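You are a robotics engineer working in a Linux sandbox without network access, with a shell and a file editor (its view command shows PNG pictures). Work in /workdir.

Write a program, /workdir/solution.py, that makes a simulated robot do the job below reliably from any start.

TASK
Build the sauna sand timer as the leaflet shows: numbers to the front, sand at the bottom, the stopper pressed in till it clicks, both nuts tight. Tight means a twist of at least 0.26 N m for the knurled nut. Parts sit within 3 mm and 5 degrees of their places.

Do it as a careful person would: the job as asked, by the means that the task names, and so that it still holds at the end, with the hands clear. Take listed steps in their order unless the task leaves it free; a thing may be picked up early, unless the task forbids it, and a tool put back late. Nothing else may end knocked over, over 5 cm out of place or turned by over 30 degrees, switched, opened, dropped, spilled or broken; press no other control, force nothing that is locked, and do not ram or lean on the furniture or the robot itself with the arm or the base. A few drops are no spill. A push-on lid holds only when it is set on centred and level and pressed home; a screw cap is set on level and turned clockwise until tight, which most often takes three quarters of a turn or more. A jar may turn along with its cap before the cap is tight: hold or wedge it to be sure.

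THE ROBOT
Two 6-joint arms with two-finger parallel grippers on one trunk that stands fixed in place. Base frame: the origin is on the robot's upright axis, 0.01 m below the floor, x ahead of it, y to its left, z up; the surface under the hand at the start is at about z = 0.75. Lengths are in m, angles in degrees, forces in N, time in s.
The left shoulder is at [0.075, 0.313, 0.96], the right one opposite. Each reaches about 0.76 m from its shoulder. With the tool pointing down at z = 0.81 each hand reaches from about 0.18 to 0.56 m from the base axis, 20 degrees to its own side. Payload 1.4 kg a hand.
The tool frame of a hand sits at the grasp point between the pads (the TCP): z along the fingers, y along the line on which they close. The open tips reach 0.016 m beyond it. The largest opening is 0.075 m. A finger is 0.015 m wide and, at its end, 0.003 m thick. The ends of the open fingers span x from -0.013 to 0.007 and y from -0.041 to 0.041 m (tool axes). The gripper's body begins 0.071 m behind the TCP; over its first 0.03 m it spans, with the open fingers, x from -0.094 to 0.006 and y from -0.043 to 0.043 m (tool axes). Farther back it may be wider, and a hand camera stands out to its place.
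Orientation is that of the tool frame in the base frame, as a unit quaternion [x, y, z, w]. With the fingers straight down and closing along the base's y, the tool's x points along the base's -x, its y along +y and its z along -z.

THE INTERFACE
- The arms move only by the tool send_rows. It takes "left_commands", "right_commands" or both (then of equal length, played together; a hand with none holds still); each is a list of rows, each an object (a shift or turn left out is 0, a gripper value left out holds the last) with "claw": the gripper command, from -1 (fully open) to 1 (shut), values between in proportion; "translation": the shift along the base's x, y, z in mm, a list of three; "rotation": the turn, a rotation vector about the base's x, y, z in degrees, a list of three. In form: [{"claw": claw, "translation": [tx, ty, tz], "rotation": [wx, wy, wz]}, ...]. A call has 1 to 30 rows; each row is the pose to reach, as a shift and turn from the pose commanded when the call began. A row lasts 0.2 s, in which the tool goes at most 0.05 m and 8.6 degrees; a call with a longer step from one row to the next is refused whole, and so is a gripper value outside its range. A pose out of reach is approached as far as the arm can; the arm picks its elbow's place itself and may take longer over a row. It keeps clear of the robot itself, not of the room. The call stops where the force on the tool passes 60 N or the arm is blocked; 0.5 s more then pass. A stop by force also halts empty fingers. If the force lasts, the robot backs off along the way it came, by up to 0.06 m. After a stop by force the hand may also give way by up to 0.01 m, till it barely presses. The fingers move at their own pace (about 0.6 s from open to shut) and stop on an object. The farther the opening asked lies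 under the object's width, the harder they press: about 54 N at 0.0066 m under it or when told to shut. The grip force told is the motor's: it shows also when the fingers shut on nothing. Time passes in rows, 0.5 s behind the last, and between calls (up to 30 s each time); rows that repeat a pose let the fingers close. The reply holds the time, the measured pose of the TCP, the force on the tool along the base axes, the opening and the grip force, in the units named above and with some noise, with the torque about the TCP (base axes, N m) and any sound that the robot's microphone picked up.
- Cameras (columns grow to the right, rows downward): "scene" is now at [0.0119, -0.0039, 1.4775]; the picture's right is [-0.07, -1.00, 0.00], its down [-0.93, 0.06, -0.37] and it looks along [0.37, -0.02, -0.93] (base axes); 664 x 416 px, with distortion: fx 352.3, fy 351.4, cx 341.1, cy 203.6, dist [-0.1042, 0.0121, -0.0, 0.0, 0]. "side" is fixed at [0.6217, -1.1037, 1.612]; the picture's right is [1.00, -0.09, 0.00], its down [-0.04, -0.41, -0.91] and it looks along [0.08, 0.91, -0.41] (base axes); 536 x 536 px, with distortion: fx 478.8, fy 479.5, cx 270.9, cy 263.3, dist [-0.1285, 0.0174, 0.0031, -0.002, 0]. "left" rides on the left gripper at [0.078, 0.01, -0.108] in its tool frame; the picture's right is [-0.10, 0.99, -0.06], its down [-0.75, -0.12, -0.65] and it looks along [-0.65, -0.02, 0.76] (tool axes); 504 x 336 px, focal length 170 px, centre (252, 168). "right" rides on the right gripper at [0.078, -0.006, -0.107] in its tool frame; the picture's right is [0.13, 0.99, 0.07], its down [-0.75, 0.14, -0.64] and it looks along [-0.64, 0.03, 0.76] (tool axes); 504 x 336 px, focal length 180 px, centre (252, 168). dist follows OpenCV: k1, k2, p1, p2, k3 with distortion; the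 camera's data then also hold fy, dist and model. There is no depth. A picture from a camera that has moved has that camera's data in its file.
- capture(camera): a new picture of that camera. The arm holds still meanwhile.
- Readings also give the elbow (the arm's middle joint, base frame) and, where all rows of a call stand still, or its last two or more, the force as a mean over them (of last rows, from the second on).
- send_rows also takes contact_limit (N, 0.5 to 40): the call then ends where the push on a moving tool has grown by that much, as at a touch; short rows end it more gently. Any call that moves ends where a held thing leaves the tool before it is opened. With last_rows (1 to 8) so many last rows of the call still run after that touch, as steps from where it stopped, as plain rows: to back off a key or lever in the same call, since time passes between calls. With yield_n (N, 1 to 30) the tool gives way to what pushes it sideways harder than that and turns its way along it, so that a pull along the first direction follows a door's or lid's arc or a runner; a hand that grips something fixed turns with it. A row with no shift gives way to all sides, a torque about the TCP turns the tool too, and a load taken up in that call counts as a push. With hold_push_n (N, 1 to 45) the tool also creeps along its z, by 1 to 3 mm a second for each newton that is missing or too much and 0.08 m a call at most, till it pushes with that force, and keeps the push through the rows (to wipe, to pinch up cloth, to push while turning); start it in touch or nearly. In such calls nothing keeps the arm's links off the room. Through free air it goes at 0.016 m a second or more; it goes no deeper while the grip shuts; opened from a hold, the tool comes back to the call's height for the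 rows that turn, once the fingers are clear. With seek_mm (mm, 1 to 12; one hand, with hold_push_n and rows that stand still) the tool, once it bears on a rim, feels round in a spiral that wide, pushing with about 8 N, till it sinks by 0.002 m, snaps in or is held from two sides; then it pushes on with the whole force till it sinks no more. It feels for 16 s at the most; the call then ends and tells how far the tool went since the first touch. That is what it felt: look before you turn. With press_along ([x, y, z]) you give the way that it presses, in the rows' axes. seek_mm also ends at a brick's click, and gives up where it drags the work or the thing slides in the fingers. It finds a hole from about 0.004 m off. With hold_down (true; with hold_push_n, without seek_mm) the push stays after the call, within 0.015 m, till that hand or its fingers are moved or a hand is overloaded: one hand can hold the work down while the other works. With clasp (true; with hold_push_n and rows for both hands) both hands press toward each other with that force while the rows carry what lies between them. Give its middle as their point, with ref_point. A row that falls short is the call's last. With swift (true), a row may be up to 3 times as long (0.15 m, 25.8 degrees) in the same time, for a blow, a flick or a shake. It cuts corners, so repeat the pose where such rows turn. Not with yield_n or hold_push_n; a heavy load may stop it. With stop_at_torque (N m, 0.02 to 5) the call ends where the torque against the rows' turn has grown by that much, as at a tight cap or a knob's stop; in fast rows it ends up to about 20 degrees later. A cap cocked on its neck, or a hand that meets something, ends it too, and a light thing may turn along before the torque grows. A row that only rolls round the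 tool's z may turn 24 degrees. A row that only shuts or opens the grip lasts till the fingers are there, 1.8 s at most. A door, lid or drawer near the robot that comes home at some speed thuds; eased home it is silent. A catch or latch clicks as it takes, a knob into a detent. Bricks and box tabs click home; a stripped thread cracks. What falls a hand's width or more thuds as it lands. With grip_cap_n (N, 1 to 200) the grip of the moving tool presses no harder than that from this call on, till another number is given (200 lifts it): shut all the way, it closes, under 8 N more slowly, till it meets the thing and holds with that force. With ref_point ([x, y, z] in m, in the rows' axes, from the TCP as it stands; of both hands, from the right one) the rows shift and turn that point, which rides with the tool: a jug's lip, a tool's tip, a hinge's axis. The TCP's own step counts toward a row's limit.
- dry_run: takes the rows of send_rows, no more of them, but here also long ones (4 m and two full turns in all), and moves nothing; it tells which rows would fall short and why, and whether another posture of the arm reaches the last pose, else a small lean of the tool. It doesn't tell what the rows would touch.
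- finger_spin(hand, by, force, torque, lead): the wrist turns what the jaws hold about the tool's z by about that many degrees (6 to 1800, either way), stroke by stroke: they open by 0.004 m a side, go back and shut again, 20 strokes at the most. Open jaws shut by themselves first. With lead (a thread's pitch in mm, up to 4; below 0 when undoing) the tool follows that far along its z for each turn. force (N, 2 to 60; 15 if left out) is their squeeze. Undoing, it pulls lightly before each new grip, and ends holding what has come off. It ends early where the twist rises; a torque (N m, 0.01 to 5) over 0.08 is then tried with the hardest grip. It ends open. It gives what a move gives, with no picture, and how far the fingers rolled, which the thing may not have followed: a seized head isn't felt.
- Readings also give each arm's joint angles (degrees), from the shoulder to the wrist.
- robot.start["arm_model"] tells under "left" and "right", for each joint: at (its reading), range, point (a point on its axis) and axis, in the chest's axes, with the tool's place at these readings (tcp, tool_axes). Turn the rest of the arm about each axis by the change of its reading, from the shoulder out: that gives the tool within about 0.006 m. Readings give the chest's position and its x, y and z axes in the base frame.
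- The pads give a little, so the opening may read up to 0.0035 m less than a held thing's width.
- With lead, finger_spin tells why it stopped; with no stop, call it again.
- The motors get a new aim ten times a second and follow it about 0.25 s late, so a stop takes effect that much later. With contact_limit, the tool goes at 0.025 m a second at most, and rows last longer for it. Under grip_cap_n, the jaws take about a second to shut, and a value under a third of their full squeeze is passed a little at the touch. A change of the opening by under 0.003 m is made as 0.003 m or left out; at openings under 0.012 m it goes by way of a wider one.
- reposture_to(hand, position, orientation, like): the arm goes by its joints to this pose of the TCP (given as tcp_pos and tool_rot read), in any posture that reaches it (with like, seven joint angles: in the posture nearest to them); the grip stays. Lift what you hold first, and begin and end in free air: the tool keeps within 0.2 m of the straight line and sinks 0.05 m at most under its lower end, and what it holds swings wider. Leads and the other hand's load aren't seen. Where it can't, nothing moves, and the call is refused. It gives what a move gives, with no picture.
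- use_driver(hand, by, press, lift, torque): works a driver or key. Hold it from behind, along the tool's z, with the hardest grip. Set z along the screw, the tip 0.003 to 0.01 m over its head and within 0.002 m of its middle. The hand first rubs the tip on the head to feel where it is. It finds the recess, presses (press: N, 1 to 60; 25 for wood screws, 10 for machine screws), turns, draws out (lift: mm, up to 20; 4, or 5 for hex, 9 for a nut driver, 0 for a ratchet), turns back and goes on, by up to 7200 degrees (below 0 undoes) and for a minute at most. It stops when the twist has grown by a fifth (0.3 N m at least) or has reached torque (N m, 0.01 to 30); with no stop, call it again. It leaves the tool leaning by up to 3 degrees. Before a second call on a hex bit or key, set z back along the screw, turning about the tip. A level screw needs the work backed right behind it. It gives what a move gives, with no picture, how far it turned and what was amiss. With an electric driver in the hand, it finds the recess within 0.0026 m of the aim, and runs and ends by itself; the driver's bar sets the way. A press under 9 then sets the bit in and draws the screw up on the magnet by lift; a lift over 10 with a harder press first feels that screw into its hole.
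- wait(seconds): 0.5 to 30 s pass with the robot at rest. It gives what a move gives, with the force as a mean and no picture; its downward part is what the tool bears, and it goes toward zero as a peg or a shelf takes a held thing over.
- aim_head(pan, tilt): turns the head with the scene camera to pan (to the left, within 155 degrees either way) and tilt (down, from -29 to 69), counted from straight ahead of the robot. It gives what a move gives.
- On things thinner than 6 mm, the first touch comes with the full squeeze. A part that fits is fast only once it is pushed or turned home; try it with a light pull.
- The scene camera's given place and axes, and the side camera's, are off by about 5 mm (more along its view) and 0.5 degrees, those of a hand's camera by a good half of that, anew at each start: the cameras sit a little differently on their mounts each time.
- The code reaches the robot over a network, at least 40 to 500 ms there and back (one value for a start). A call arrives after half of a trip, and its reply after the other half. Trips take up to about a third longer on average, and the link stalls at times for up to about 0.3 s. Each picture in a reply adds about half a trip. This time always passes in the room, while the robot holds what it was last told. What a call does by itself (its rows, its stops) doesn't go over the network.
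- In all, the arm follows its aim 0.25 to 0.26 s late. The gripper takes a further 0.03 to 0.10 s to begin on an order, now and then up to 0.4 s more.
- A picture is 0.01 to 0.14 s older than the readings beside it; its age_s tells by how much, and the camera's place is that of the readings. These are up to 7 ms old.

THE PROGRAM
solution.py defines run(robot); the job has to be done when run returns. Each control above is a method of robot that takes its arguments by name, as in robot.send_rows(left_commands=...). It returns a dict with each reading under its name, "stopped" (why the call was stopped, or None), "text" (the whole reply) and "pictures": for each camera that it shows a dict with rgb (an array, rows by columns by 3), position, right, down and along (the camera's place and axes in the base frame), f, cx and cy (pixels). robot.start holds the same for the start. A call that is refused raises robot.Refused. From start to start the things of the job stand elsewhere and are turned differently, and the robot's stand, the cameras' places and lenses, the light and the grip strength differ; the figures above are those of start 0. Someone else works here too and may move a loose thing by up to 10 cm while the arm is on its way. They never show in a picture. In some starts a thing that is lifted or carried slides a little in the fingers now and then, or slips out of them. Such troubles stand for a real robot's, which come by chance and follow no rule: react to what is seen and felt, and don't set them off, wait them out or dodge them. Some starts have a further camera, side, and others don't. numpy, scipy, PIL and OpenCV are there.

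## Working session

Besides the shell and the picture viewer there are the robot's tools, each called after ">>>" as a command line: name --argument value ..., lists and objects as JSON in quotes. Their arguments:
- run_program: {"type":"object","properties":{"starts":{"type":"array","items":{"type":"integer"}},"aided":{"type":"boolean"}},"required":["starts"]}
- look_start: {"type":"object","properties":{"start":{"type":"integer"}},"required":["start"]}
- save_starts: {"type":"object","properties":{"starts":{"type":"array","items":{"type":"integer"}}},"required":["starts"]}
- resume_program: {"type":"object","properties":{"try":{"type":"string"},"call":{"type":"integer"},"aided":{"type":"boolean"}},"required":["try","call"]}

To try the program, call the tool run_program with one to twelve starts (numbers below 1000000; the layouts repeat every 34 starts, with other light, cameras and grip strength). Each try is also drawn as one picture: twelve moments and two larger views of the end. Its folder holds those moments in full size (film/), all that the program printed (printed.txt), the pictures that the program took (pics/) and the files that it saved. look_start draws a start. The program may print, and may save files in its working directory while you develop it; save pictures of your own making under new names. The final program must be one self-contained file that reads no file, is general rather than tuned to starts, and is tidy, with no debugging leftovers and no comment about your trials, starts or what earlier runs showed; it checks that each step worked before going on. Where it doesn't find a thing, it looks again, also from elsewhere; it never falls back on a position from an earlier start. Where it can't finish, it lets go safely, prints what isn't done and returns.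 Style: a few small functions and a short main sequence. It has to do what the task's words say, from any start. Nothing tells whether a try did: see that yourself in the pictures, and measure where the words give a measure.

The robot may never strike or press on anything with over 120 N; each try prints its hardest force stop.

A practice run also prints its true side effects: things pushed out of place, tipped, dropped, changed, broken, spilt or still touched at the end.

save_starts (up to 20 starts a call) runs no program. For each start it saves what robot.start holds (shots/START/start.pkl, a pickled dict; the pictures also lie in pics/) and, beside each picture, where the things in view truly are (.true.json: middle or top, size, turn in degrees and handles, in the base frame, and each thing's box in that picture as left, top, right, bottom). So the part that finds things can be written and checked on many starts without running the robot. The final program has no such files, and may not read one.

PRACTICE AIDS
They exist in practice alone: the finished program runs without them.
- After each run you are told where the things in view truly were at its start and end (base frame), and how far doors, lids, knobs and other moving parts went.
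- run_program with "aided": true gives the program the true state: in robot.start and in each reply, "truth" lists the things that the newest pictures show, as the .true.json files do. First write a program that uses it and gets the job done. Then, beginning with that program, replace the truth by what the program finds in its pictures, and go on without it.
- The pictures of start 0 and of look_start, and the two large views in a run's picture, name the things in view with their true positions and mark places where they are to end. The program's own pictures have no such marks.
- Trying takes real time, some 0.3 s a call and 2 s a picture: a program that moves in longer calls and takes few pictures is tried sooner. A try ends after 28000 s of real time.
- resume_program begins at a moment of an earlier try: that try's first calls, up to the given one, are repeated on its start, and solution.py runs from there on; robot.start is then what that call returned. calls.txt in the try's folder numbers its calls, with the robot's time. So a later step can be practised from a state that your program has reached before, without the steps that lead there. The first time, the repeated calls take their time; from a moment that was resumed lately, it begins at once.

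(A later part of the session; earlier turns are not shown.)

```bash
cd /workdir; cat src/80_steps.py
```

```text
# ---------------------------------------------------------------- taking parts

SLIP = np.array([4 * MM, 0.5 * MM, 4 * MM, 3 * DEG, 8 * DEG, 2 * DEG])
GRASP_DOUBT = np.array([1 * MM, 0.7 * MM, 1 * MM, 0.7 * DEG, 1.0 * DEG, 0.7 * DEG])
DIP = 3 * MM
GOLDEN_ANGLE = 137.5 * DEG
TOUCH, STEADYING, PULL = 2.0, 3.0, 3.7
NUDGED = doubt(0.5, 0, 0, 0.4)
SETTLING = doubt(1, 5, 2, 1)


def follow_shift(model, pictures, name, doubts):
    """Follows a part that shows clearly better a little off where it is thought to be. Says if it did."""
    trial = refit(model, pictures, name, doubts)
    before, after = (edge_lengths(m, pictures, name)[0] for m in (model, trial))
    say('sight', name, sighting(model, pictures, name), sighting(trial, pictures, name), before, after)
    shifted = after > 1.15 * before + 1 and is_seen(trial, pictures, name)
    if shifted:
        say('SHIFTED', name, (trial.values[name] - model.values[name])[:3, 3] / MM, turn_between(model.values[name], trial.values[name]) / DEG)
        model.adopt(trial)
    return shifted


def confirm(rig, pictures, name, doubts):
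    """Says if the part is about where it is thought to be."""
    follow_shift(rig.model, pictures, name, doubts)
    return is_seen(rig.model, pictures, name)


def on_mat(model, name):
    """The point of the board under a part."""
    return model.where(name, "board")[:3, 3] * (1, 1, 0)


def take_stock(rig):
    """Looks over the mat with the hands out of the way, and follows loose parts that were moved."""
    model = rig.model
    for hand in HANDS:
        rig.park(hand)
    pictures = rig.look("scene")
    for name in PARTS:
        if model.parents[name] == "board" and is_gone(model, pictures, name):
            say('missing', name, sighting(model, pictures, name))
            locate(model, pictures[0], name, on_mat(model, name), 0.12)


def search_for(rig, name):
    """Looks for a part with the hands' cameras: where it was last, and then all over the mat."""
    model = rig.model
    for near in (on_mat(model, name), *grid(0.25, 0, 0.25)):
        hand, T = steepest_pose(model, carry(model.where("board"), near * (1, 0.5, 0) + (0, -0.05, 0.19)))
        rig.park(OTHER[hand])
        rig.travel(hand, T)
        pictures = rig.look(hand, unsure=[name])
        if confirm(rig, pictures, name, doubt(5, 0.5, 0.5, 3)) or any(
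                locate(model, pictures[0], name, near, 0.18, fallen) for fallen in (False, True)):
            return
    raise Trouble(f"the {name} is nowhere to be seen")


def print_on_scale(model, picture):
    """Which face of the scale the picture shows (1 for the front), and how clearly it bears print."""
    T = inverse(model.camera_frame(picture)[0]) @ model.where("scale")
    side = -np.sign(inverse(T)[1, 3])
    face = (grid(21, 28, 1)[:, [0, 2, 1]] + (0, -2.5 * side, 52)).reshape(57, 43, 3) * MM * model.size
    shade = sample(picture.tint[..., 2], picture.project(carry(T, face)))
    return side, np.percentile(cv2.morphologyEx(shade, cv2.MORPH_BLACKHAT, np.ones((11, 1))), 90)


def come_close(rig, name, along):
    """Brings a hand's camera to where it sees a part along a line. Gives that hand."""
    model = rig.model
    targets = carry(model.where(name), KIT[name].corners * model.size)
    score, T, hand = max(((*view_pose(model, hand, targets, along), hand) for hand in HANDS), key=score_of)
    if not score:
        raise Trouble(f"no camera gets close to the {name}")
    rig.travel(hand, T)
    return hand


def read_scale(rig):
    """Looks at a face of the scale from close by, to tell its front from its back."""
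    model = rig.model
    pictures = rig.look(come_close(rig, "scale", model.where("scale")[:3, 1] + (0.01, 0, 0)))
    if not confirm(rig, pictures, "scale", doubt(5, 0.5, 2, 8)):
        raise Trouble("the scale is no longer there")
    side, marks = print_on_scale(model, pictures[0])
    say('marks', side, marks)
    if (marks > 0.05) != (side > 0):
        model.turn_round("scale")


def look_in_hand(rig, name, cameras):
    """Sees how the held part lies in the fingers. Pictures of it much alike must not add up, so each look starts afresh."""
    model, hand = rig.model, rig.model.parents[name]
    pictures = rig.look(*cameras, unsure=[name])
    if model.opening[hand] < EMPTY:
        raise Trouble(f"the {name} has slipped out")
    step = np.zeros(len(model.spread))
    step[model.slots[name]] = to_step(inverse(rig.grasp) @ model.values[name])
    model.put(name, rig.grasp, np.zeros(6), hand)
    model.unsettle(name, GRASP_DOUBT)
    model.fit(pictures, [name], step=step)
    say('held', (model.values[name] - rig.grasp)[:3, 3] / MM, turn_between(rig.grasp, model.values[name]) / DEG, 'at', (inverse(place_of(model, name)) @ model.where(name))[:3, 3] / MM)
    if follow_shift(model, pictures, name, SLIP) or is_gone(model, pictures, name) and follow_shift(
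            model, pictures, name, 3 * SLIP):
        rig.grasp = model.values[name]
    elif is_gone(model, pictures, name):
        rig.holds_firmly = False


def clear_above(model, hand, T):
    """The lowest pose above T at which even shut fingers would be well clear of everything."""
    room, poses = Room(model, hand, ignore=HANDS), [lifted(T, height) for height in np.arange(0.02, 0.125, 0.005)]
    tips = np.vstack([finger.cloud for finger in FINGER.values()])
    return next((at for at in poses if room.tree.query(carry(at, tips))[0].min() > 0.018), poses[-1])


def take(rig, name):
    model, grip = rig.model, choose_grip(rig.model, name)
    hand = grip.hand

    def goal(height):
        return lifted(model.where(name) @ grip.pose, height)

    def open_for(height):
        rig.open(hand, Room(model, hand).best_opening(goal(height), grip.width)[1])

    rig.park(OTHER[hand])
    open_for(0.008)
    rig.travel(hand, clear_above(model, hand, goal(0)))
    for height in (0.008, 0):
        if not confirm(rig, rig.look(hand), name, doubt(5, 0.5, 0.5, 3)):
            raise Trouble(f"the {name} is no longer there")
        open_for(height)
        rig.settle(hand, PINCH, goal(height) @ PINCH, 1.3 * MM + height / 2)
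    rig.shut(hand, PARTS[name].squeeze)
    say('width', grip.width / MM, model.opening[hand] / MM, rig.reply[hand + '_finger_force'])
    if model.opening[hand] < EMPTY or abs(model.opening[hand] + 1 * MM - grip.width) > 4 * MM:
        raise Trouble(f"the fingers missed the {name}")
    rig.taken_from = model.where(name)
    model.hang(name, hand)
    rig.grasp, rig.holds_firmly = model.values[name], grip.firm
    rig.slide(hand, lifted(model.where(hand), 0.04), 0.005)
    look_in_hand(rig, name, [hand])


# ---------------------------------------------------------------- putting parts down

def watch(rig, name, poses):
    """Brings the free hand's camera beside the held part's poses, if it can. Gives the cameras to look with."""
    model, hand = rig.model, rig.model.parents[name]
    works = [at @ inverse(model.values[name]) for at in poses]
    targets = carry(poses[-1], np.vstack([circle(12, z, sides=6) for z in (-8, 2, 8)]) * MM)
    along = np.cross(UP, (poses[-1] - works[-1] @ model.values[hand + " lens"])[:3, 3])
    score, T = view_pose(model, OTHER[hand], targets, along, works)
    say('view', score)
    if score:
        with contextlib.suppress(Trouble):
            rig.travel(OTHER[hand], T)
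            return [hand, OTHER[hand]]
    rig.park(OTHER[hand])
    return [hand]


def lower(rig, name, goal):
    """Lowers the held part toward a pose, in steps that grow, till it meets something. Gives the height that is left."""
    model, hand, held_back, stride = rig.model, rig.model.parents[name], 0, 3 * MM
    miss = (model.where(name) - goal)[:3, 3]
    while miss[2] > 1.2 * MM and held_back < (2 if rig.force(hand)[2] > TOUCH else 9) * MM:
        drop = min(stride, max(2 * MM, miss[2]))
        rig.nudge(hand, -np.append(0.5 * miss[:2] * (drop > 10 * MM), drop))
        last, miss = miss, (model.where(name) - goal)[:3, 3]
        short = miss[2] - last[2] + drop
        held_back, stride = (0, min(3 * stride, 0.027)) if short < 0.4 * drop else (held_back + short, 3 * MM)
        say('   lower', miss / MM, rig.lag(hand) / MM, rig.force(hand))
    return miss[2]


def slides_home(rig, name, spin):
    """Lowers the held part, and eases it aside where it catches deep inside. Says if it got to its place."""
    model, hand, slack = rig.model, rig.model.parents[name], PARTS[name].slack * MM
    goal, depth = place_of(model, name, slack) @ spin, rim_height(model, name) - slack
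    for angle in np.arange(8) * GOLDEN_ANGLE:
        left = lower(rig, name, goal)
        if left < 2 * MM or left > depth - 7 * MM:
            return left < 2 * MM
        say('STUCK', left / MM, rig.force(hand))
        aside = pose(4 * MM * turn(2, angle)[:3, 0])
        rig.slide(hand, aside @ lifted(goal, left + SAG) @ inverse(model.values[name]), 4 * MM)
    rig.slide(hand, lifted(goal, depth + 2 * SAG) @ inverse(model.values[name]), 5 * MM)
    return False


def start_thread(rig, name):
    """Turns the held nut a little on its rod. Says if it then holds against a light pull."""
    model, hand = rig.model, rig.model.parents[name]
    start, foot = model.where(hand), model.where(name)[:3, 3]
    turns = (swung(start, foot, FIRST_TURN * share) for share in eased(14))
    rig.guide(hand, [start, *itertools.takewhile(lambda T: ease(model, hand, T) > 0, turns)], STEADYING)
    rest = model.where(hand)
    say('turned', (inverse(place_of(model, name)) @ model.where(name))[:3, 3] / MM, rig.force(hand))
    for pull in np.arange(3, 8):
        rig.guide(hand, [rest] * 2, -pull)
        say('pull', pull, (model.where(hand) - rest)[:3, 3] / MM, rig.force(hand))
        if rig.force(hand)[2] < -PULL:
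            break
        if (model.where(hand) - rest)[2, 3] > 0.004:
            return False
    rig.guide(hand, [rest] * 2, 0)
    return True


def goes_in(rig, name, spin, offset):
    """Brings the held part down once, a little off its place. Says if it went all the way in."""
    model, hand, rim = rig.model, rig.model.parents[name], rim_height(rig.model, name)
    dip = 1.5 * MM if kind(name) == "nut" else DIP
    aim = pose(offset) @ place_of(model, name, rim - dip) @ spin
    rig.hop(hand, aim @ inverse(model.values[name]))
    say('tap', offset / MM, (model.where(name) - aim)[:3, 3] / MM + offset / MM, turn_between(aim, model.where(name)) / DEG, rig.force(hand))
    if kind(name) == "nut":
        return start_thread(rig, name)
    rests_on_rim = (model.where(name) - aim)[2, 3] > 0.65 * DIP and rig.force(hand)[2] > TOUCH
    return not rests_on_rim and slides_home(rig, name, spin)


def feel_in(rig, name, spin, cameras):
    """Looks at the held part just above its place, and tries spots ever farther round it till it goes in."""
    model, hand, rim = rig.model, rig.model.parents[name], rim_height(rig.model, name)
    angles = itertools.count(0, GOLDEN_ANGLE)

    def look_at(height):
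        rig.settle(hand, model.values[name], place_of(model, name, rim + height) @ spin, height / 2)
        look_in_hand(rig, name, cameras)
        if not rig.holds_firmly:
            raise Trouble(f"the {name} has turned in the fingers")

    look_at(0.01)
    for spread, height in np.array([(0.55, 4.5), (0.55, 8), (0.7, 6), (0.85, 10), (1.0, 5)]) * MM:
        look_at(height)
        for count in range(6):
            if goes_in(rig, name, spin, spread * np.sqrt(count) * turn(2, next(angles))[:3, 0]):
                return
        model.loosen("base", NUDGED)
    rig.holds_firmly = False
    raise Trouble(f"the {name} doesn't go in")


def let_go(rig, name):
    model, hand = rig.model, rig.model.parents[name]
    model.hang(name, "board")
    room, width = Room(model, hand), model.opening[hand]
    rig.open(hand, room.best_opening(model.where(hand), width)[1])
    rig.slide(hand, lifted(clear_above(model, hand, model.where(hand)), SAG), 0.006)


def set_down(rig, name):
    """Leaves the held part on the mat."""
    model, hand, at = rig.model, rig.model.parents[name], choose_stopover(rig.model, name, rig.taken_from)
    spot = inverse(model.where("board")) @ at
    say('spot', spot[:3, 3] / MM, heading(spot) / DEG, spot[:3, 2])
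    rig.park(OTHER[hand])
    rig.travel(hand, lifted(at, 0.03) @ inverse(model.values[name]))
    for height in (0.01, 0):
        look_in_hand(rig, name, [hand])
        rig.settle(hand, model.values[name], lifted(model.where("board") @ spot, height), 2 * MM + height / 4)
    let_go(rig, name)
    model.put(name, spot, resting_doubt(name), "board")
    if not confirm(rig, rig.look(hand), name, doubt(4, 0.2, 0.2, 4)):
        raise Trouble(f"the {name} did not stay standing")
    say('rests', model.values[name][:3, 3] / MM, model.values[name][:2, 2] / DEG)


def insert(rig, name, spin):
    """Puts the held part in its place, lets go, and sees that it stays there."""
    model, hand, rim = rig.model, rig.model.parents[name], rim_height(rig.model, name)
    rig.park(OTHER[hand])
    rig.travel(hand, way_in(model, name)[1] @ spin @ inverse(model.values[name]))
    cameras = watch(rig, name, [way_in(model, name)[0] @ spin, place_of(model, name, rim) @ spin])
    feel_in(rig, name, spin, cameras)
    let_go(rig, name)
    place = inverse(model.where("base")) @ place_of(model, name, rim if kind(name) == "nut" else 0) @ spin
    model.put(name, place, doubt(0.5, 1.5, 0.7, 0.3), "base")
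    model.loosen("base", NUDGED)
    seen = (confirm(rig, rig.look(*cameras), name, SETTLING)
            or confirm(rig, rig.look(come_close(rig, name, model.where("base")[:3, 1])), name, SETTLING))
    say('placed', seen, model.values[name][:3, 3] / MM / model.size, model.values[name][:2, 2] / DEG, 'base', model.values['base'][:3, 3] / MM)
    if not seen or np.linalg.norm((model.values[name] - place)[:3, 3]) > 0.007:
        model.hang(name, "board")
        raise Trouble(f"the {name} is not in its place")


def mount(rig, name):
    """Puts a part in its place, by way of the mat if one grip won't do."""
    model = rig.model
    for _ in range(5):
        if model.parents[name] == "base":
            return
        if model.parents[name] == "board":
            take_stock(rig)
            if rig.after_mishap:
                search_for(rig, name)
            if name == "scale":
                read_scale(rig)
            take(rig, name)
        score, spin = best_spin(model, name, way_in(model, name))
        say('spin', score)
        if score > 0.05 and rig.holds_firmly:
            insert(rig, name, spin)
        else:
            set_down(rig, name)
    raise Trouble(f"no grip brings the {name} to its place")
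```

```bash
cd /workdir; cat src/85_finish.py src/87_scale.py src/90_run.py
```

```text
# ---------------------------------------------------------------- pressing and screwing

TIGHT, JUST_TIGHT = 0.45, 0.33


def make_finger(rig, hand):
    """Shuts a hand where there is nothing for it to catch hold of."""
    for each in HANDS:
        rig.park(each)
    rig.shut(hand, 20)


def check_seat(rig, hand, name):
    """Sees how deep a part sits in its place."""
    pictures = rig.look(hand)
    follow_shift(rig.model, pictures, name, doubt(0.5, 2, 0.5, 0))
    if is_gone(rig.model, pictures, name):
        rig.model.hang(name, "board")
        raise Trouble(f"the {name} has left its place")


def press(rig, name):
    """Presses straight down on a part, harder and harder, till it clicks."""
    model = rig.model

    def top():
        return carry(model.where(name), 2 * KIT[name].middle * model.size)

    hand, T = steepest_pose(model, top())
    make_finger(rig, hand)
    rig.travel(hand, lifted(T, 0.02))
    check_seat(rig, hand, name)
    rig.settle(hand, FINGERTIP, pose(top() + 0.003 * UP, T[:3, :3]), 1.5 * MM)
    joints, leaning = joint_angles(hand, rig.aim[hand])[0], rig.leaning(hand, model.joints[hand], FINGERTIP)
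    for force in range(4, 57, 4):
        rig.drive(hand, [joints + leaning * f for f in (force - 3, force - 2, force - 1, force, force)])
        drift = (model.where(hand) @ FINGERTIP)[:3, 3] - top()
        say(' press', force, rig.force(hand), drift / MM)
        if rig.heard_click or np.linalg.norm(drift[:2]) > 0.008:
            break
    rig.drive(hand, [joints + leaning * f for f in range(force + 2, -1, -3)])
    rig.slide(hand, lifted(T, 0.025), 0.005)
    model.loosen(name, doubt(0.3, 1.5, 0.5, 0))
    model.loosen("base", NUDGED)
    if not rig.heard_click:
        raise Trouble(f"the {name} did not click")


def run_down(rig, hand, name, stroke, limit):
    """Turns the gripped nut through one stroke. Gives the twist at its end, or None if the nut got stiff."""
    model = rig.model
    foot = pose(model.where(name)[:3, 3])
    offset = pose((inverse(foot @ stroke[0]) @ model.where(hand))[:3, 3] * (1, 0, 1))
    poses = [foot @ T @ offset for T in (stroke[0], between(stroke[0], stroke[1], 0.35), *stroke[1:])]
    for half in (poses[:len(poses) // 2 + 1], poses[len(poses) // 2:]):
        try:
            rig.guide(hand, half, STEADYING, stop_at_torque=limit)
        except Trouble:
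            return None
        say(' turned', rig.twist(hand, name), rig.force(hand), (model.where(hand) - half[-1])[:3, 3] / MM)
        if rig.twist(hand, name) > limit:
            return None
    return rig.twist(hand, name)


def wind_up(rig, hand, name, friction):
    """Turns the gripped nut on in small steps for as long as it resists. Says if the twist got high enough."""
    model, twists = rig.model, []
    start, foot = model.where(hand), model.where(name)[:3, 3]
    for count in range(1, 15):
        rig.guide(hand, [swung(start, foot, count * 2.5 * DEG)] * 4, STEADYING)
        twists.append(rig.twist(hand, name) - friction)
        say(' wind', twists[-1], rig.force(hand), (inverse(model.where(hand)) @ model.where(name))[:3, 3] / MM)
        rolled_off = abs(model.where(name, hand)[0, 3] - carry(inverse(start), foot)[0]) > 0.005
        if twists[-1] > TIGHT or rolled_off or count >= 3 and twists[-1] < 0.07:
            break
    rig.guide(hand, [model.where(hand)], 0)
    return max(twists) > TIGHT or sum(twist > JUST_TIGHT for twist in twists) >= 3


def tighten(rig, name):
    """Runs a nut down its rod stroke by stroke, and turns it tight."""
    model, (hand, stroke) = rig.model, longest_stroke(rig.model, name)
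    frictions, stiff, alarms = [0.05], False, 0
    say('stroke', hand, len(stroke) * 8, np.arcsin(-stroke[0][2, 2]) / DEG)

    def foot(height=0.0):
        return pose(model.where(name)[:3, 3] + height * UP)

    rig.park(OTHER[hand])
    rig.open(hand, NUT_OPENING)
    rig.travel(hand, foot(0.025) @ stroke[0])
    for count in range(14 * 45 // len(stroke)):
        if count % 3 == 0 or stiff:
            check_seat(rig, hand, name)
            say(' nut', model.values[name][:3, 3] / MM / model.size)
        rig.settle(hand, PINCH, foot() @ stroke[0] @ PINCH, np.array([1.3, 1.3, 2]) * MM)
        rig.shut(hand, 200 if stiff else 40)
        if stiff:
            tight, stiff, alarms = wind_up(rig, hand, name, np.median(frictions)), False, alarms + 1
            say('wound', count, tight, np.median(frictions), model.values[name][2, 3] / MM / model.size)
        else:
            twist = run_down(rig, hand, name, stroke, 0.18 + 0.03 * min(alarms, 4))
            tight, stiff, frictions = False, twist is None, frictions + [twist] * (twist is not None)
        rig.open(hand, NUT_OPENING)
        if tight:
            return rig.slide(hand, lifted(model.where(hand), 0.035), 0.006)
        reached = np.argmin([np.linalg.norm(turn_between(T, model.where(hand))) for T in stroke])
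        rig.follow(hand, [foot(0.007) @ T for T in stroke[reached::-1]])
        model.loosen(name, doubt(0, 0.7, 0, 0))
        model.loosen("base", NUDGED)
    raise Trouble(f"{name} did not get tight")


# ---------------------------------------------------------------- keeping the scale upright

UPRIGHT = 2.1 * MM


def lean_of_scale(rig, hand):
    """Looks how far the scale's middle lies behind its place. Its slot is wide enough for it to lean either way."""
    model, pictures, trials = rig.model, rig.look(hand, unsure=["scale"]), []
    place = inverse(model.where("base")) @ place_of(model, "scale")
    for lean in np.linspace(-6, 6, 7) * DEG:
        trial = model.copy()
        trial.put("scale", place @ turn(0, lean), doubt(0.4, 0.3, 1.5, 0.5) * (1, 1, 1, 1, 0.1, 1), "base")
        trial.fit(pictures, ["scale"])
        trials.append((edge_lengths(trial, pictures, "scale")[0], trial))
    say('leans', *[f'{t.values["scale"][1, 2] / DEG:.1f}:{s:.0f}' for s, t in trials])
    model.adopt(max(trials, key=score_of)[1])
    say('lean', carry(inverse(place) @ model.values["scale"], KIT["scale"].middle)[1] / MM, sighting(model, pictures, "scale"))
    if not is_seen(model, pictures, "scale"):
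        raise Trouble("the scale can't be seen in its slot")
    return carry(inverse(place) @ model.values["scale"], KIT["scale"].middle)[1]


def prod_scale(rig, way):
    """Pushes the scale from behind (1) or from the front (-1) till it stands. Gives the hand that did it."""
    model, (hand, touch) = rig.model, prodding_pose(rig.model, way)

    def goal(distance):
        return place_of(model, "scale") @ pose((0, way * distance, 0)) @ touch

    make_finger(rig, hand)
    rig.travel(hand, goal(STAND_OFF))
    for distance in np.array([15, 8, 4.5, 2, 0.5, -1, -2.5, -4]) * MM:
        if way * lean_of_scale(rig, hand) < 0.9 * MM:
            break
        rig.nudge(hand, 0.8 * (goal(distance) - model.where(hand))[:3, 3])
        say(' prod', distance / MM, (inverse(place_of(model, "scale")) @ model.where(hand) - touch)[:3, 3] / MM, rig.force(hand))
    rig.slide(hand, pose((goal(STAND_OFF) - goal(0))[:3, 3]) @ rig.command(hand), 0.004)
    return hand


def rock_back(rig):
    """Tips the built timer back a little, since no finger gets in front of the scale any more."""
    model, base = rig.model, rig.model.where("base")
    hand, T = steepest_pose(model, carry(base, np.array((0, -45, 118)) * MM * model.size))
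    room, along = Room(model, hand, ignore=HANDS), base[:3, :3] @ unit(np.array([0, 1, 0.38]))
    touch = min((pose(base[:3, 1] * reach * MM) @ T for reach in range(25)), key=lambda at: abs(room.gap(at, 0)))
    make_finger(rig, hand)
    rig.travel(hand, lifted(T, 0.012))
    rig.look(hand)
    rig.settle(hand, FINGERTIP, T @ FINGERTIP, 2 * MM)
    start = rig.command(hand)
    for _ in range(10):
        left = 0.009 - (model.where(hand) - touch)[:3, 3] @ along
        say(' rock', left / MM, rig.force(hand))
        if left < 0.7 * MM:
            break
        rig.slide(hand, pose(along * np.clip(0.6 * left, 1.5 * MM, 0.01)) @ rig.command(hand), 2 * MM)
    rig.slide(hand, start, 2 * MM)
    model.loosen("base", NUDGED)


def straighten(rig, name):
    model = rig.model
    for _ in range(5):
        lean = lean_of_scale(rig, come_close(rig, name, model.where("base")[:3, 0]))
        if abs(lean) < UPRIGHT:
            return
        if lean < 0 and model.parents["crossbar"] == "base":
            rock_back(rig)
        elif abs(lean_of_scale(rig, prod_scale(rig, np.sign(lean)))) < UPRIGHT:
            return
    raise Trouble(f"the {name} keeps leaning")


# ---------------------------------------------------------------- the job

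# The parts in the leaflet's order, and what is done to each once it is in its place.
STEPS = [("scale", straighten), ("glass", None), ("spindle 1", None), ("spindle 2", None), ("crossbar", None),
         ("stopper", press), ("washer 1", None), ("washer 2", None), ("nut 1", tighten), ("nut 2", tighten),
         ("scale", straighten)]
TRIES = 8


def back_off(rig):
    """Brings both hands up out of the work, and opens those that hold no part."""
    model = rig.model
    for hand in set(HANDS) - rig.parked:
        load = rig.load(hand)
        if load and model.opening[hand] < EMPTY:
            model.hang(load[0], "board")
        with contextlib.suppress(Trouble):
            if not load and model.opening[hand] > EMPTY:
                rig.open(hand, model.opening[hand] + min(PLAYS))
            rig.slide(hand, lifted(model.where(hand), 0.04), 0.005)


def fit(rig, name, finish):
    """Mounts a part and finishes it off, and tries again after a mishap."""
    rig.after_mishap = False
    for _ in range(TRIES):
        try:
            mount(rig, name)
            return finish and finish(rig, name)
        except Trouble as trouble:
            print(f"{name.capitalize()}: {trouble}.")
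            back_off(rig)
            rig.after_mishap = True
    raise Trouble(f"too much went wrong with the {name}")


def leave(rig):
    """Puts back what is still held, and takes the hands away."""
    back_off(rig)
    for hand in HANDS:
        with contextlib.suppress(Trouble):
            if rig.load(hand):
                set_down(rig, rig.load(hand)[0])
        with contextlib.suppress(Trouble):
            rig.park(hand)


def run(robot):
    rig, todo = Rig(robot), list(STEPS)
    try:
        survey(rig)
        while todo:
            fit(rig, *todo[0])
            todo.pop(0)
        for hand in HANDS:
            rig.park(hand)
        print("The sand timer is built.")
    except Trouble as trouble:
        print(f"Stopped: {trouble}. Not done:", ", ".join(dict(todo)))
        leave(rig)
```

```bash
cd /workdir; cat src/30_kit.py src/40_picture.py
```

```text
# ---------------------------------------------------------------- the kit and the hands
# Sizes in mm for a kit of size 1. Each thing's frame sits in the middle of its foot;
# on the board and the base, x runs to the robot's right and y away from it.

RODS = ((-56, -3), (56, -3))
SEAT, SLOT = (0, -3), (0, 20.2)
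BASE_TOP, ROD_TOP = 20, 146.4
JIG, GLASS_HOLDER, SCALE_HOLDER = (0, 33.5), (-190, 90.5), (-300, 90.5)
SPINDLE_PEGS, WASHER_PEGS, RAILS = ((-290, -50), (-190, -50)), ((240, 0), (310, 0)), ((210, 97), (280, 97))


def mirrored(half):
    """A whole profile from its lower half."""
    return half + [(r, 2 * half[-1][1] - z) for r, z in half[-2::-1]]


def board_shape():
    board = Shape(3).outline(oblong(711.4, 311.4, 0))
    for side in (1, -1):
        board.box(12, 46, 0, 8.7, (side * 81.7, JIG[1]))
        for row in (1, -1):
            board.box(40, 12, 0, 8.7, (side * 55, JIG[1] + row * 37.7))
    for spindle_peg, washer_peg, rail in zip(SPINDLE_PEGS, WASHER_PEGS, RAILS):
        board.turned([(3.6, 0), (3.6, 30)], spindle_peg, 16).turned([(7, 0), (7, 8)], washer_peg, 16)
        board.box(10, 60, 0, 8, rail)
    return board.box(50, 50, 0, 15.9, GLASS_HOLDER).box(70, 30, 0, 15.8, SCALE_HOLDER)


def base_shape():
    base = Shape(1.5).box(150, 62, 0, BASE_TOP)
    for rod in RODS:
        base.turned([(3.95, BASE_TOP), (3.95, ROD_TOP - 2.6), (3.1, ROD_TOP)], rod, 24)
    return base.outline(circle(13.55, BASE_TOP, SEAT)).outline(oblong(50.9, 6, BASE_TOP, SLOT))


def crossbar_shape():
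    crossbar = Shape(1.5).box(150, 44, 0, 14).outline(circle(13.9, 14)).outline(circle(19.2, 14))
    crossbar.solids.clear()
    for side in (1, -1):
        crossbar.outline(circle(4.6, 14, (side * 56, 0)))
        for length, width, at in ((62, 44, (side * 44, 0)), (28, 8, (0, side * 18))):
            crossbar.solid(np.vstack([oblong(length, width, z, at) for z in (0, 14)]))
    return crossbar


def finger_shape(side):
    finger, mirror = Shape(), np.array([1, side, 1])
    for line in ([(7.3, 0, 14), (7.3, 1.7, 12.6), (7.1, 6.3, -12.2), (7.9, 12.5, -29.2), (7.8, 20.6, -48.2)],
                 [(10.3, 20, -54.2), (12.6, 18.8, -60.2)],
                 [(-4.6, 0, 15.8), (-18.6, 0, -0.2), (-31.6, 0, -21.2), (-39.9, 0, -34.2)]):
        finger.edges(line[:-1] * mirror, line[1:] * mirror, [(1, 0, 0), (1, 0, 0)])
    finger.solid([(7.3, 0, 14), (7.3, 2, 13), (-4.6, 0, 15.8), (-4.6, 2, 15.8), (-18.6, 0, 0),
                  (7.3, 0, -13), (7.3, 6.5, -13), (-27, 0, -13), (-27, 6.5, -13)] * mirror)
    return finger.solid([(7.3, 0, -11), (7.3, 6, -11), (-25, 0, -11), (-25, 6, -11), (8, 21, -50),
                         (11, 0, -71), (11, 20, -71), (-75, 0, -71), (-75, 24, -71)] * mirror)


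def palm_shape():
    palm = Shape(4).box(102, 96, -101, -71, (-44, 0))
    return palm.hull(np.vstack([circle(34, z, (-44, 0), 8) for z in (-100, -200)]))


def camera_shape():
    return Shape(3).box(32, 46, -135, -100, (88, 0)).box(100, 30, -145, -115, (40, 0))


def leaflet_shape():
    """The room in which the leaflet may stand behind the board."""
    return Shape(8).hull([(x, y, z) for x in (-300, 300) for y, z in ((195, 0), (265, 255), (300, 255), (300, 0))])


SPINDLE = Shape(1.5).turned(mirrored([(10.5, 0), (10.5, 11.8), (8.15, 16.2), (10.44, 21), (8.66, 27.3),
                                      (10.41, 40), (10.5, 50)])).outline(circle(4.4, 100))
WASHER = Shape(1.2).turned([(12, 0), (12, 4.3)]).outline(circle(4.4, 4.3))
NUT = Shape(1.2).turned([(13, 0), (13, 13), (11.4, 15.4), (5.5, 18)])
KIT = {
    "mat": Shape(3).outline(oblong(711.4, 311.4, 0)),
    "board": board_shape(),
    "base": base_shape(),
    "scale": Shape(1.5).box(50, 5, 0, 106),
    "glass": Shape(1.5).turned([(12.3, 1.5), (12.3, 36.3)])
                       .turned(mirrored([(13, 0), (13, 40.2), (6.7, 52), (2.9, 58)]), opaque=False),
    "spindle 1": SPINDLE, "spindle 2": SPINDLE,
    "crossbar": crossbar_shape(),
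    "stopper": Shape(1.5).turned([(12.6, 0), (13.3, 7), (17, 7), (17, 19.8), (13.8, 23)]),
    "washer 1": WASHER, "washer 2": WASHER,
    "nut 1": NUT, "nut 2": NUT,
}
PINCH, FINGERTIP = pose((0, 0, 0.008)), pose((0.007, 0, 0.014))
FINGER = {side: finger_shape(side) for side in (1, -1)}
FINGERS = {f"{hand} finger {side}": (hand, side) for hand in HANDS for side in (1, -1)}
PALM, CAMERA, LEAFLET = palm_shape(), camera_shape(), leaflet_shape()
CHEST = Shape(8).box(40, 800, 860, 960, (140, 0))
SHAPES = {**KIT, **{name: FINGER[side] for name, (_, side) in FINGERS.items()}, "left": PALM, "right": PALM}


# ---------------------------------------------------------------- pictures

def sample(image, uv):
    """The image's values at any array of pixel positions."""
    flat = uv.reshape(-1, 2).astype(np.float32)
    grid = np.resize(flat, (len(flat) // 1024 + 1, 1024, 2))
    values = cv2.remap(image, grid, None, cv2.INTER_LINEAR, borderMode=cv2.BORDER_REPLICATE)
    return values.reshape(-1, *image.shape[2:])[:len(flat)].reshape(uv.shape[:-1] + image.shape[2:])


class Picture:
    """One picture with its lens, and its edges."""

    def __init__(self, camera, shot):
        self.camera = camera
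        self.rgb = shot["rgb"].astype(np.float32)
        self.size = np.array(self.rgb.shape[1::-1])
        axes = Rotation.from_matrix(np.column_stack([shot["right"], shot["down"], shot["along"]]))
        self.told_pose = pose(shot["position"], axes.as_matrix())
        self.over_board = None
        self.focal = np.array([shot["f"], shot.get("fy", shot["f"])])
        self.centre = np.array([shot["cx"], shot["cy"]]) - 0.5
        self.distortion = shot.get("dist")
        self.smooth = cv2.GaussianBlur(self.rgb, (0, 0), 0.6)
        self.grains = {0: self.edge_directions()}
        red, green, blue = np.log(self.smooth + 8).transpose(2, 0, 1)
        self.tint = np.dstack([red - green, blue - green, green])

    def edge_directions(self):
        """Per pixel, the doubled angle of the edge as a vector that is 1 long at a clear edge."""
        light = cv2.GaussianBlur(self.rgb.mean(2), (0, 0), 2)[..., None] + 40
        gx, gy = (cv2.Scharr(self.smooth, -1, *d) / 32 / light for d in ((1, 0), (0, 1)))
        xx, yy, xy = (gx * gx).sum(2), (gy * gy).sum(2), (gx * gy).sum(2)
        grain = np.dstack([xx - yy, 2 * xy]) / (xx + yy + 0.05 ** 2)[..., None]
        grain[[0, -1]] = grain[:, [0, -1]] = 0
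        return grain

    def project(self, points):
        """Pixels of points that are given in the camera's frame."""
        flat = points[..., :2] / np.maximum(points[..., 2:], 1e-3)
        if self.distortion is not None:
            k1, k2, p1, p2, k3 = self.distortion
            x, y = flat[..., :1], flat[..., 1:]
            r = x * x + y * y
            flat = (flat * (1 + k1 * r + k2 * r ** 2 + k3 * r ** 3 + 2 * p1 * y + 2 * p2 * x)
                    + r * [p2, p1])
        return flat * self.focal + self.centre

    def rays(self, uv):
        flat = (np.asarray(uv, float).reshape(-1, 2) - self.centre) / self.focal
        if self.distortion is not None:
            flat = cv2.undistortPoints(flat[:, None], np.eye(3), np.array(self.distortion, float))[:, 0]
        return np.column_stack([flat, np.ones(len(flat))])

    def shows(self, uv, margin=3):
        return ((uv > margin) & (uv < self.size - 1 - margin)).all(-1)

    def match(self, uv, normals, blur=0):
        """How well the picture's edges at these pixels run across the normals, from -1 to 1."""
        if blur not in self.grains:
            self.grains[blur] = cv2.GaussianBlur(self.grains[0], (0, 0), blur)
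        found = sample(self.grains[blur], uv)
        x, y = normals[..., 0], normals[..., 1]
        return found[..., 0] * (x * x - y * y) + found[..., 1] * 2 * x * y

    def mat_edge(self, uv, normals, blur):
        """How much cooler the colour is on the mat's side of these pixels than on the table's."""
        warmth = cv2.GaussianBlur(self.tint[..., 0].clip(-0.15, 0.25), (0, 0), blur)
        return 3 * (sample(warmth, uv - normals * blur) - sample(warmth, uv + normals * blur))

    def edges_across(self, uv, normals, reach, count=4):
        """The clearest edges along each normal: their offsets in pixels, and their strengths."""
        steps = np.arange(-reach - 1, reach + 1.1, 0.5)
        lines = uv[:, None] + steps[:, None] * normals[:, None]
        along = (normals[:, ::-1] * [1, -1])[:, None]
        colours = sum(sample(self.smooth, lines + shift * along) for shift in (-0.8, 0, 0.8)) / 3
        slope = np.linalg.norm(colours[:, 2:] - colours[:, :-2], axis=2)
        before, peak, after = slope[:, :-2], slope[:, 1:-1], slope[:, 2:]
        offsets = steps[2:-2] + 0.25 * (after - before) / np.maximum(2 * peak - before - after, 1e-6)
        contrast = peak / (colours[:, 2:-2].mean(2) + 40)
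        strengths = (np.clip(self.match(lines[:, 2:-2], normals[:, None]), 0, 1) ** 2
                     * contrast / (contrast + 0.1) * ((peak > before) & (peak >= after)))
        best = np.argsort(-strengths, axis=1)[:, :count]
        return (np.clip(np.take_along_axis(offsets, best, 1), -2 * reach, 2 * reach),
                np.take_along_axis(strengths, best, 1))
```

```bash
cd /workdir; cat src/20_shape.py src/50_model.py
```

```text
# ---------------------------------------------------------------- shapes

class Shape:
    """A rigid thing as points on its edges and as convex solids. Sizes are given in mm."""

    def __init__(self, spacing=2.0):
        self.spacing = spacing
        self.points, self.runs, self.faces = np.zeros((0, 3)), np.zeros((0, 3)), np.zeros((0, 2, 3))
        self.sharp = np.zeros(0, bool)
        self.solids = []

    def edges(self, starts, ends, faces, sharp=True, spacing=None):
        starts, ends = np.asarray(starts, float), np.asarray(ends, float)
        lengths = np.linalg.norm(ends - starts, axis=1)
        counts = np.maximum(1, np.round(lengths / (spacing or self.spacing))).astype(int)
        edge = np.repeat(np.arange(len(starts)), counts)
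        runs = (ends - starts)[edge] / counts[edge, None]
        steps = np.concatenate([np.arange(n) + 0.5 for n in counts])
        self.points = np.vstack([self.points, (starts[edge] + runs * steps[:, None]) * MM])
        self.runs = np.vstack([self.runs, runs * MM])
        self.faces = np.vstack([self.faces, np.broadcast_to(faces, (len(starts), 2, 3))[edge]])
        self.sharp = np.append(self.sharp, np.full(len(edge), sharp))
        return self

    def solid(self, corners):
        hull = ConvexHull(np.asarray(corners) * MM)
        self.solids.append((hull.points[hull.vertices], np.unique(hull.equations.round(6), axis=0)))
        return self

    def hull(self, corners, sharp=True, spacing=None):
        hull = ConvexHull(corners)
        ends, faces = [], []
        for i, neighbours in enumerate(hull.neighbors):
            for corner, j in enumerate(neighbours):
                pair = hull.equations[[i, j], :3]
                if i < j and pair[0] @ pair[1] < 0.99999:
                    ends.append(hull.points[np.delete(hull.simplices[i], corner)])
                    faces.append(pair)
        ends = np.array(ends)
        return self.edges(ends[:, 0], ends[:, 1], faces, sharp, spacing).solid(corners)

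    def box(self, length, width, low, high, at=(0, 0), spacing=None):
        return self.hull(np.vstack([oblong(length, width, z, at) for z in (low, high)]), True, spacing)

    def outline(self, corners, spacing=None):
        """The rim of a hole or patch on a face that looks up."""
        return self.edges(corners, np.roll(corners, -1, 0), [UP, UP], True, spacing)

    def turned(self, profile, at=(0, 0), sides=32, opaque=True):
        """A body of revolution from (radius, height) pairs, foot first."""
        rings = [circle(r, z, at, sides) for r, z in profile]
        outward = unit(circle(1, 0, sides=sides) + np.roll(circle(1, 0, sides=sides), -1, 0))
        slopes = unit(np.diff([(0, profile[0][1]), *profile, (0, profile[-1][1])], axis=0))
        normals = [outward * dz - UP * dr for dr, dz in slopes]
        for i, ring in enumerate(rings):
            self.edges(ring, np.roll(ring, -1, 0), np.stack(normals[i:i + 2], 1),
                       slopes[i] @ slopes[i + 1] < 0.5)
        for low, high, normal in zip(rings, rings[1:], normals[1:]):
            if high[0, 2] > low[0, 2]:
                self.edges(low, high, np.stack([np.roll(normal, 1, 0), normal], 1), False)
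                if opaque:
                    self.solid(np.vstack([low[::2], high[::2]]))
        return self

    def gaps(self, points):
        """How far the points lie outside the solids at least."""
        return np.min([beyond(planes, points) for _, planes in self.solids], 0)

    @cached_property
    def corners(self):
        return np.vstack([corners for corners, _ in self.solids])

    @cached_property
    def bounds(self):
        """The planes of the box round the whole thing."""
        points = np.vstack([self.points, self.corners])
        return np.column_stack([np.vstack([np.eye(3), -np.eye(3)]), np.append(-points.max(0), points.min(0))])

    @cached_property
    def middle(self):
        return (self.points.min(0) + self.points.max(0)) / 2

    @cached_property
    def filling(self):
        """Points inside the solids."""
        step = 2.5 * self.spacing * MM
        lines = [np.linspace(low, high, int((high - low) / step) + 2)[1:-1]
                 for low, high in zip(self.corners.min(0), self.corners.max(0))]
        grid = np.stack(np.meshgrid(*lines), -1).reshape(-1, 3)
        return grid[self.gaps(grid) < -1.5 * MM]

    @cached_property
    def cloud(self):
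        """Points that stand for the whole thing where room is checked."""
        points = np.vstack([self.corners, self.points, self.filling])
        return points[np.unique((points / (2 * self.spacing * MM)).round(), axis=0, return_index=True)[1]]


def beyond(planes, points):
    return (planes[:, :3] @ points.T + planes[:, 3:]).max(0)


def circle(radius, z, at=(0, 0), sides=32):
    a = np.arange(sides) * 2 * np.pi / sides
    return np.column_stack([at[0] + radius * np.cos(a), at[1] + radius * np.sin(a), np.full(sides, z)])


def oblong(length, width, z, at=(0, 0)):
    return np.array([(at[0] + i * length / 2, at[1] + j * width / 2, z)
                     for i, j in ((-1, -1), (1, -1), (1, 1), (-1, 1))])


# ---------------------------------------------------------------- the model of the scene

JOINT_ZERO_DOUBT = np.array([0.4, 0.3, 0.4, 1.6, 1.6, 2.5]) * DEG
JOINT_PLAY = np.array([0.15, 0.1, 0.12, 0.18, 0.18, 0.18]) * DEG
BACKLASH = np.array([0.15, 0, 0, 0, 0.05, 0.05]) * DEG
PLAY_MEMORY = 1.5 * DEG
EDGE_NOISE = 0.6

Outline = namedtuple("Outline", "picture name points uv normals outward")


def doubt(across, up, tilt, yaw):
    """The standard deviations of a pose, from mm and degrees."""
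    return np.array([across * MM, across * MM, up * MM, tilt * DEG, tilt * DEG, yaw * DEG])


def adjoint(T):
    """Takes a small shift and turn in a frame's own axes to the same motion in the outer frame."""
    A = np.zeros((6, 6))
    A[:3, :3] = A[3:, 3:] = T[:3, :3]
    A[:3, 3:] = np.cross(T[:3, 3], T[:3, :3].T).T
    return A


def blocked(eye, points, planes):
    """Which of the lines of sight from the eye to the points pass through a convex solid."""
    start = planes[:, :3] @ eye + planes[:, 3] + 0.5 * MM
    change = (points - eye) @ planes[:, :3].T
    crossing = -start / np.where(np.abs(change) < 1e-12, 1e-12, change)
    enter = np.where(change < 0, crossing, 0).max(1)
    leave = np.where(change < 0, 1, crossing).min(1)
    return np.maximum(enter, 0) < np.minimum(leave, 1)


def crowded(outline):
    """Which points lie on inner edges that run too close beside others to be told from them."""
    offsets, normals = outline.uv - outline.uv[:, None], outline.normals
    across, along = (np.einsum("ijk,ik->ij", offsets, way) for way in (normals, normals[:, ::-1] * [1, -1]))
    across = np.where(outline.outward[:, None], across * outline.outward[:, None], np.abs(across))
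    return ((np.abs(normals @ normals.T) > 0.85) & (np.abs(along) < 1.5) & (across > 0.3) & (across < 3)).any(1)


def without(outline, dropped):
    return Outline(*outline[:2], *(part[~dropped] for part in outline[2:]))


class Model:
    """Where all things are, and how far the readings are off, with their joint covariance.

    Every thing has a pose in the frame of its parent: the board, the base, or a hand.
    """

    def __init__(self):
        self.slots, self.values, self.parents = {}, {}, {}
        self.spread = np.zeros((0, 0))
        self.joints, self.backlash, self.opening, self.mat_tint = {}, {}, {}, {}
        self.put("size", np.array([0.96]), [0.04])
        self.put("scene", np.eye(4), doubt(5, 5, 0.5, 0.5) * [1, 1, 1.5, 1, 1, 1])
        for hand in HANDS:
            self.put(hand + " root", pose(arm_root(hand)) @ turn(1, -0.9 * DEG), doubt(6, 3, 0.5, 0.2))
            self.put(hand + " zeros", np.zeros(6), JOINT_ZERO_DOUBT)
            self.put(hand, np.eye(4), doubt(1, 1, 0.3, 0.3), hand + " wrist")
            self.put(hand + " play", np.zeros(6), JOINT_PLAY)

    @property
    def size(self):
        return self.values["size"][0]

    def put(self, name, value, doubts, parent=None):
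        """Sets an estimate afresh."""
        if name not in self.slots:
            self.slots[name] = slice(len(self.spread), len(self.spread) + len(doubts))
            self.spread = np.pad(self.spread, (0, len(doubts)))
        slot = self.slots[name]
        self.spread[slot] = self.spread[:, slot] = 0
        self.values[name], self.parents[name] = value, parent
        self.loosen(name, doubts)

    def loosen(self, name, doubts):
        slot = self.slots[name]
        self.spread[slot, slot] += np.diag(np.square(doubts))

    def unsettle(self, name, doubts):
        """Allows for a part having shifted along its parent's axes; if it is held, about the fingers' ends."""
        T = self.values[name]
        change = adjoint(inverse(T) @ (PINCH if self.parents[name] in HANDS else pose(T[:3, 3]))) * doubts
        self.spread[self.slots[name], self.slots[name]] += change @ change.T

    def turn_round(self, name):
        """Swaps a thing's front and back."""
        signs = np.ones(len(self.spread))
        signs[self.slots[name]] = (-1, -1, 1, -1, -1, 1)
        self.values[name], self.spread = self.values[name] @ turn(2, np.pi), self.spread * np.outer(signs, signs)

    def read(self, hand, told, opening):
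        """Takes in a hand's readings. The farther its joints went, the less is known of their play."""
        joints = joint_angles(hand, told)[0]
        moved = joints - self.joints.get(hand, joints)
        self.backlash[hand] = (self.backlash.get(hand, 0) - moved).clip(-BACKLASH, BACKLASH)
        kept = np.exp(-np.abs(moved) / PLAY_MEMORY)
        slot = self.slots[hand + " play"]
        self.values[hand + " play"] = self.values[hand + " play"] * kept
        self.spread[slot] *= kept[:, None]
        self.spread[:, slot] *= kept
        self.loosen(hand + " play", JOINT_PLAY * np.sqrt(1 - kept ** 2))
        self.joints[hand], self.opening[hand] = joints, opening

    def joint_errors(self, hand):
        return self.values[hand + " zeros"] + self.values[hand + " play"] + self.backlash[hand]

    def root_error(self, hand):
        return self.values[hand + " root"] @ pose(-arm_root(hand))

    def joints_for(self, hand, T):
        """The joint readings at which the hand truly has this pose, and the arm's length left over."""
        joints, spare = joint_angles(hand, inverse(self.root_error(hand)) @ T @ inverse(self.values[hand]))
        return joints - self.joint_errors(hand), spare

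    def hand_at(self, hand, joints):
        """The hand's true pose at these joint readings."""
        T = arm_frames(hand, joints + self.joint_errors(hand))[0]
        return self.root_error(hand) @ T @ self.values[hand]

    def frame(self, name):
        """A thing's pose in the robot's frame, and how each estimate would move it."""
        motion = np.zeros((6, len(self.spread)))
        if name is None:
            return np.eye(4), motion
        if name.endswith(" wrist"):
            hand = name.split()[0]
            root, motion = self.root_error(hand), self.frame(hand + " root")[1]
            T, points, axes = arm_frames(hand, self.joints[hand] + self.joint_errors(hand))
            screws = adjoint(root) @ np.vstack([np.cross(points, axes).T, axes.T])
            motion[:, self.slots[hand + " zeros"]] = motion[:, self.slots[hand + " play"]] = screws
            return root @ T, motion
        if name == "mat":
            return self.frame("board")
        if name in FINGERS:
            hand, side = FINGERS[name]
            T, motion = self.frame(hand)
            return T @ pose((0, side * self.opening[hand] / 2, 0)), motion
        T, motion = self.frame(self.parents[name])
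        T = T @ self.values[name]
        motion[:, self.slots[name]] = adjoint(T)
        return T, motion

    def where(self, name, seen_from=None):
        return inverse(self.frame(seen_from)[0]) @ self.frame(name)[0]

    def hang(self, name, parent):
        """Lets a thing ride with another parent from where it is now."""
        (T, motion), (frame, frame_motion) = self.frame(name), self.frame(parent)
        change = np.eye(len(self.spread))
        change[self.slots[name]] = adjoint(inverse(T)) @ (motion - frame_motion)
        self.spread = change @ self.spread @ change.T
        self.values[name], self.parents[name] = inverse(frame) @ T, parent

    def camera_frame(self, picture):
        if picture.over_board is not None:
            T, motion = self.frame("board")
            return T @ picture.over_board, motion
        if picture.camera in HANDS:
            return self.frame(picture.camera + " lens")
        T = picture.told_pose @ self.values["scene"]
        motion = np.zeros((6, len(self.spread)))
        motion[:, self.slots["scene"]] = adjoint(T)
        return T, motion

    def scale_of(self, name):
        return self.size if name in KIT else 1.0

    def things(self):
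        return [name for name in SHAPES if name in self.values or name in FINGERS]

    def hidden(self, eye, points, ignore=()):
        """Which points cannot be seen from the eye."""
        hidden = np.zeros(len(points), bool)
        for name in set(self.things()) - set(ignore):
            T, scale = inverse(self.where(name)), self.scale_of(name)
            local_eye, local = carry(T, eye) / scale, carry(T, points) / scale
            near = np.flatnonzero(blocked(local_eye, local, SHAPES[name].bounds))
            for _, planes in SHAPES[name].solids if len(near) else ():
                hidden[near] |= blocked(local_eye, local[near], planes)
        return hidden

    def outline(self, picture, name, T, most=400):
        """The edges that a thing shows when it stands at T in the camera's frame."""
        shape, scale = SHAPES[name], self.scale_of(name)
        points = shape.points * scale
        facing = np.einsum("nij,nj->ni", shape.faces, inverse(T)[:3, 3] - points) > 0
        rim = facing[:, 0] != facing[:, 1]
        index = np.flatnonzero(rim | shape.sharp & facing[:, 0])
        seen = carry(T, points[index])
        uv = picture.project(seen)
        runs = (picture.project(carry(T, points[index] + shape.runs[index] * scale / 100)) - uv) * 100
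        lengths = np.linalg.norm(runs, axis=1) * (picture.shows(uv) & (seen[:, 2] > 0.02))
        spacing = max(2.0, lengths.sum() / most)
        chosen = np.diff(np.cumsum(lengths) // spacing, prepend=0) > 0
        index, uv, normals = index[chosen], uv[chosen], unit(runs[chosen])[:, ::-1] * [1, -1]
        past = picture.project(carry(T, points[index] + shape.faces[index].sum(1) * 0.1 * MM)) - uv
        outward = np.sign((past * normals).sum(1)) * rim[index]
        return Outline(picture, name, shape.points[index], uv, normals, outward)

    def outlines(self, pictures, names):
        """The visible edges of these things as they are thought to stand."""
        poses, visible = [self.where(name) for name in names], []
        for picture in pictures:
            camera = self.camera_frame(picture)[0]
            found = [self.outline(picture, name, inverse(camera) @ T) for name, T in zip(names, poses)]
            points = [carry(T, o.points * self.scale_of(o.name)) for o, T in zip(found, poses)]
            hidden = self.hidden(camera[:3, 3], np.vstack(points))
            hidden = np.split(hidden, np.cumsum([len(p) for p in points])[:-1])
            visible += [without(o, h) for o, h in zip(found, hidden) if (~h).sum() > 5]
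        return visible

    def pixels(self, outline, directions):
        """Where an outline's points show now, and how each estimate moves them along the directions."""
        picture = outline.picture
        (camera, camera_motion), (T, motion) = self.camera_frame(picture), self.frame(outline.name)
        points = carry(T, outline.points * self.scale_of(outline.name))
        seen = carry(inverse(camera), points)
        uv = picture.project(seen)
        slopes = np.column_stack([((picture.project(seen + axis * 1e-6) - uv) * directions).sum(1) * 1e6
                                  for axis in camera[:3, :3]])
        rows = np.hstack([slopes, np.cross(points, slopes)]) @ (motion - camera_motion)
        if outline.name in KIT:
            rows[:, self.slots["size"]] = (slopes @ T[:3, :3] * outline.points).sum(1, keepdims=True)
        return uv, rows

    def shift(self, values, step):
        """Sets the estimates to these values, changed by the step."""
        self.values = {name: value + step[self.slots[name]] if value.ndim == 1
                       else value @ from_step(step[self.slots[name]]) for name, value in values.items()}

    def evidence(self, outline, edges, blur):
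        """The normal equations that pull an outline onto the picture's edges near it."""
        offsets, strengths = edges
        uv, rows = self.pixels(outline, outline.normals)
        misses = offsets - ((uv - outline.uv) * outline.normals).sum(1, keepdims=True)
        pulls = strengths * np.exp(-0.5 * (misses / blur) ** 2)
        miss = (pulls * misses).sum(1) / (pulls.sum(1) + 1e-9)
        weights = pulls.sum(1) / (pulls.sum(1) + 0.15) / max(blur / 2, EDGE_NOISE) ** 2
        # Blur and light shift and swell a whole outline a little, which says nothing of its place.
        loose = np.column_stack([outline.normals * 0.15, outline.outward * 0.3])
        both = np.column_stack([rows, miss])
        cross = (loose.T * weights) @ both
        sums = (both.T * weights) @ both - cross.T @ np.linalg.solve(
            np.eye(3) + (loose.T * weights) @ loose, cross)
        return sums[:-1, :-1], sums[:-1, -1]

    def fit(self, pictures, names, blurs=(2.0, 1.4, 1.0, 0.8, 0.7), step=None):
        """Brings the estimates in line with the edges that these things show in the pictures."""
        before, count = dict(self.values), len(self.spread)
        step = np.zeros(count) if step is None else step
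        self.shift(before, step)
        outlines = [without(o, crowded(o)) for o in self.outlines(pictures, names)]
        if not outlines:
            return
        edges = [o.picture.edges_across(o.uv, o.normals, 2.5 * blurs[0] + 1) for o in outlines]
        for blur in np.repeat(blurs, 2):
            parts = [self.evidence(o, e, blur) for o, e in zip(outlines, edges)]
            stiffness, pull = sum(p[0] for p in parts), sum(p[1] for p in parts)
            spread = np.linalg.solve(np.eye(count) + self.spread @ stiffness, self.spread)
            step = spread @ (pull + stiffness @ step)
            self.shift(before, step)
        self.spread = (spread + spread.T) / 2

    def search(self, pictures, names, judge=Picture.match, blurs=(2.5, 1.5, 1.0, 0.7)):
        """Tries many likely changes of the estimates, and gives the one that suits the pictures best."""
        outlines = self.outlines(pictures, names)
        if not outlines:
            return np.zeros(len(self.spread))
        every = sum(len(o.uv) for o in outlines) // 250 + 1
        uv, normals, slopes, sources = (np.concatenate(parts)[::every] for parts in zip(*(
            (o.uv, o.normals, np.stack([self.pixels(o, way[None])[1] for way in np.eye(2)], 1),
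             np.full(len(o.uv), pictures.index(o.picture))) for o in outlines)))
        sizes, ways = np.linalg.eigh(self.spread)
        root = ways * np.sqrt(sizes.clip(0))
        shifts, gains, mixes = np.linalg.svd(slopes.reshape(-1, len(root)) @ root, full_matrices=False)
        best, dice = np.zeros((1, 6)), np.random.default_rng(0)
        for scatter, blur, count in zip((1, 0.4, 0.15, 0.06), blurs, (2000, 600, 400, 300)):
            tries = best[dice.integers(len(best), size=count)] + dice.normal(size=(count, 6)) * scatter
            tries = np.vstack([best, tries])
            moved = uv + (tries @ (shifts * gains)[:, :6].T).reshape(len(tries), -1, 2)
            scores = sum(judge(pictures[i], moved[:, sources == i], normals[sources == i], blur).sum(1)
                         for i in set(sources)) / len(uv)
            best = tries[np.argsort(0.002 * (tries ** 2).sum(1) - scores)[:15]]
        return root @ mixes[:6].T @ best[0]

    def copy(self):
        return copy.deepcopy(self)

    def adopt(self, other):
        vars(self).update(vars(other))
```

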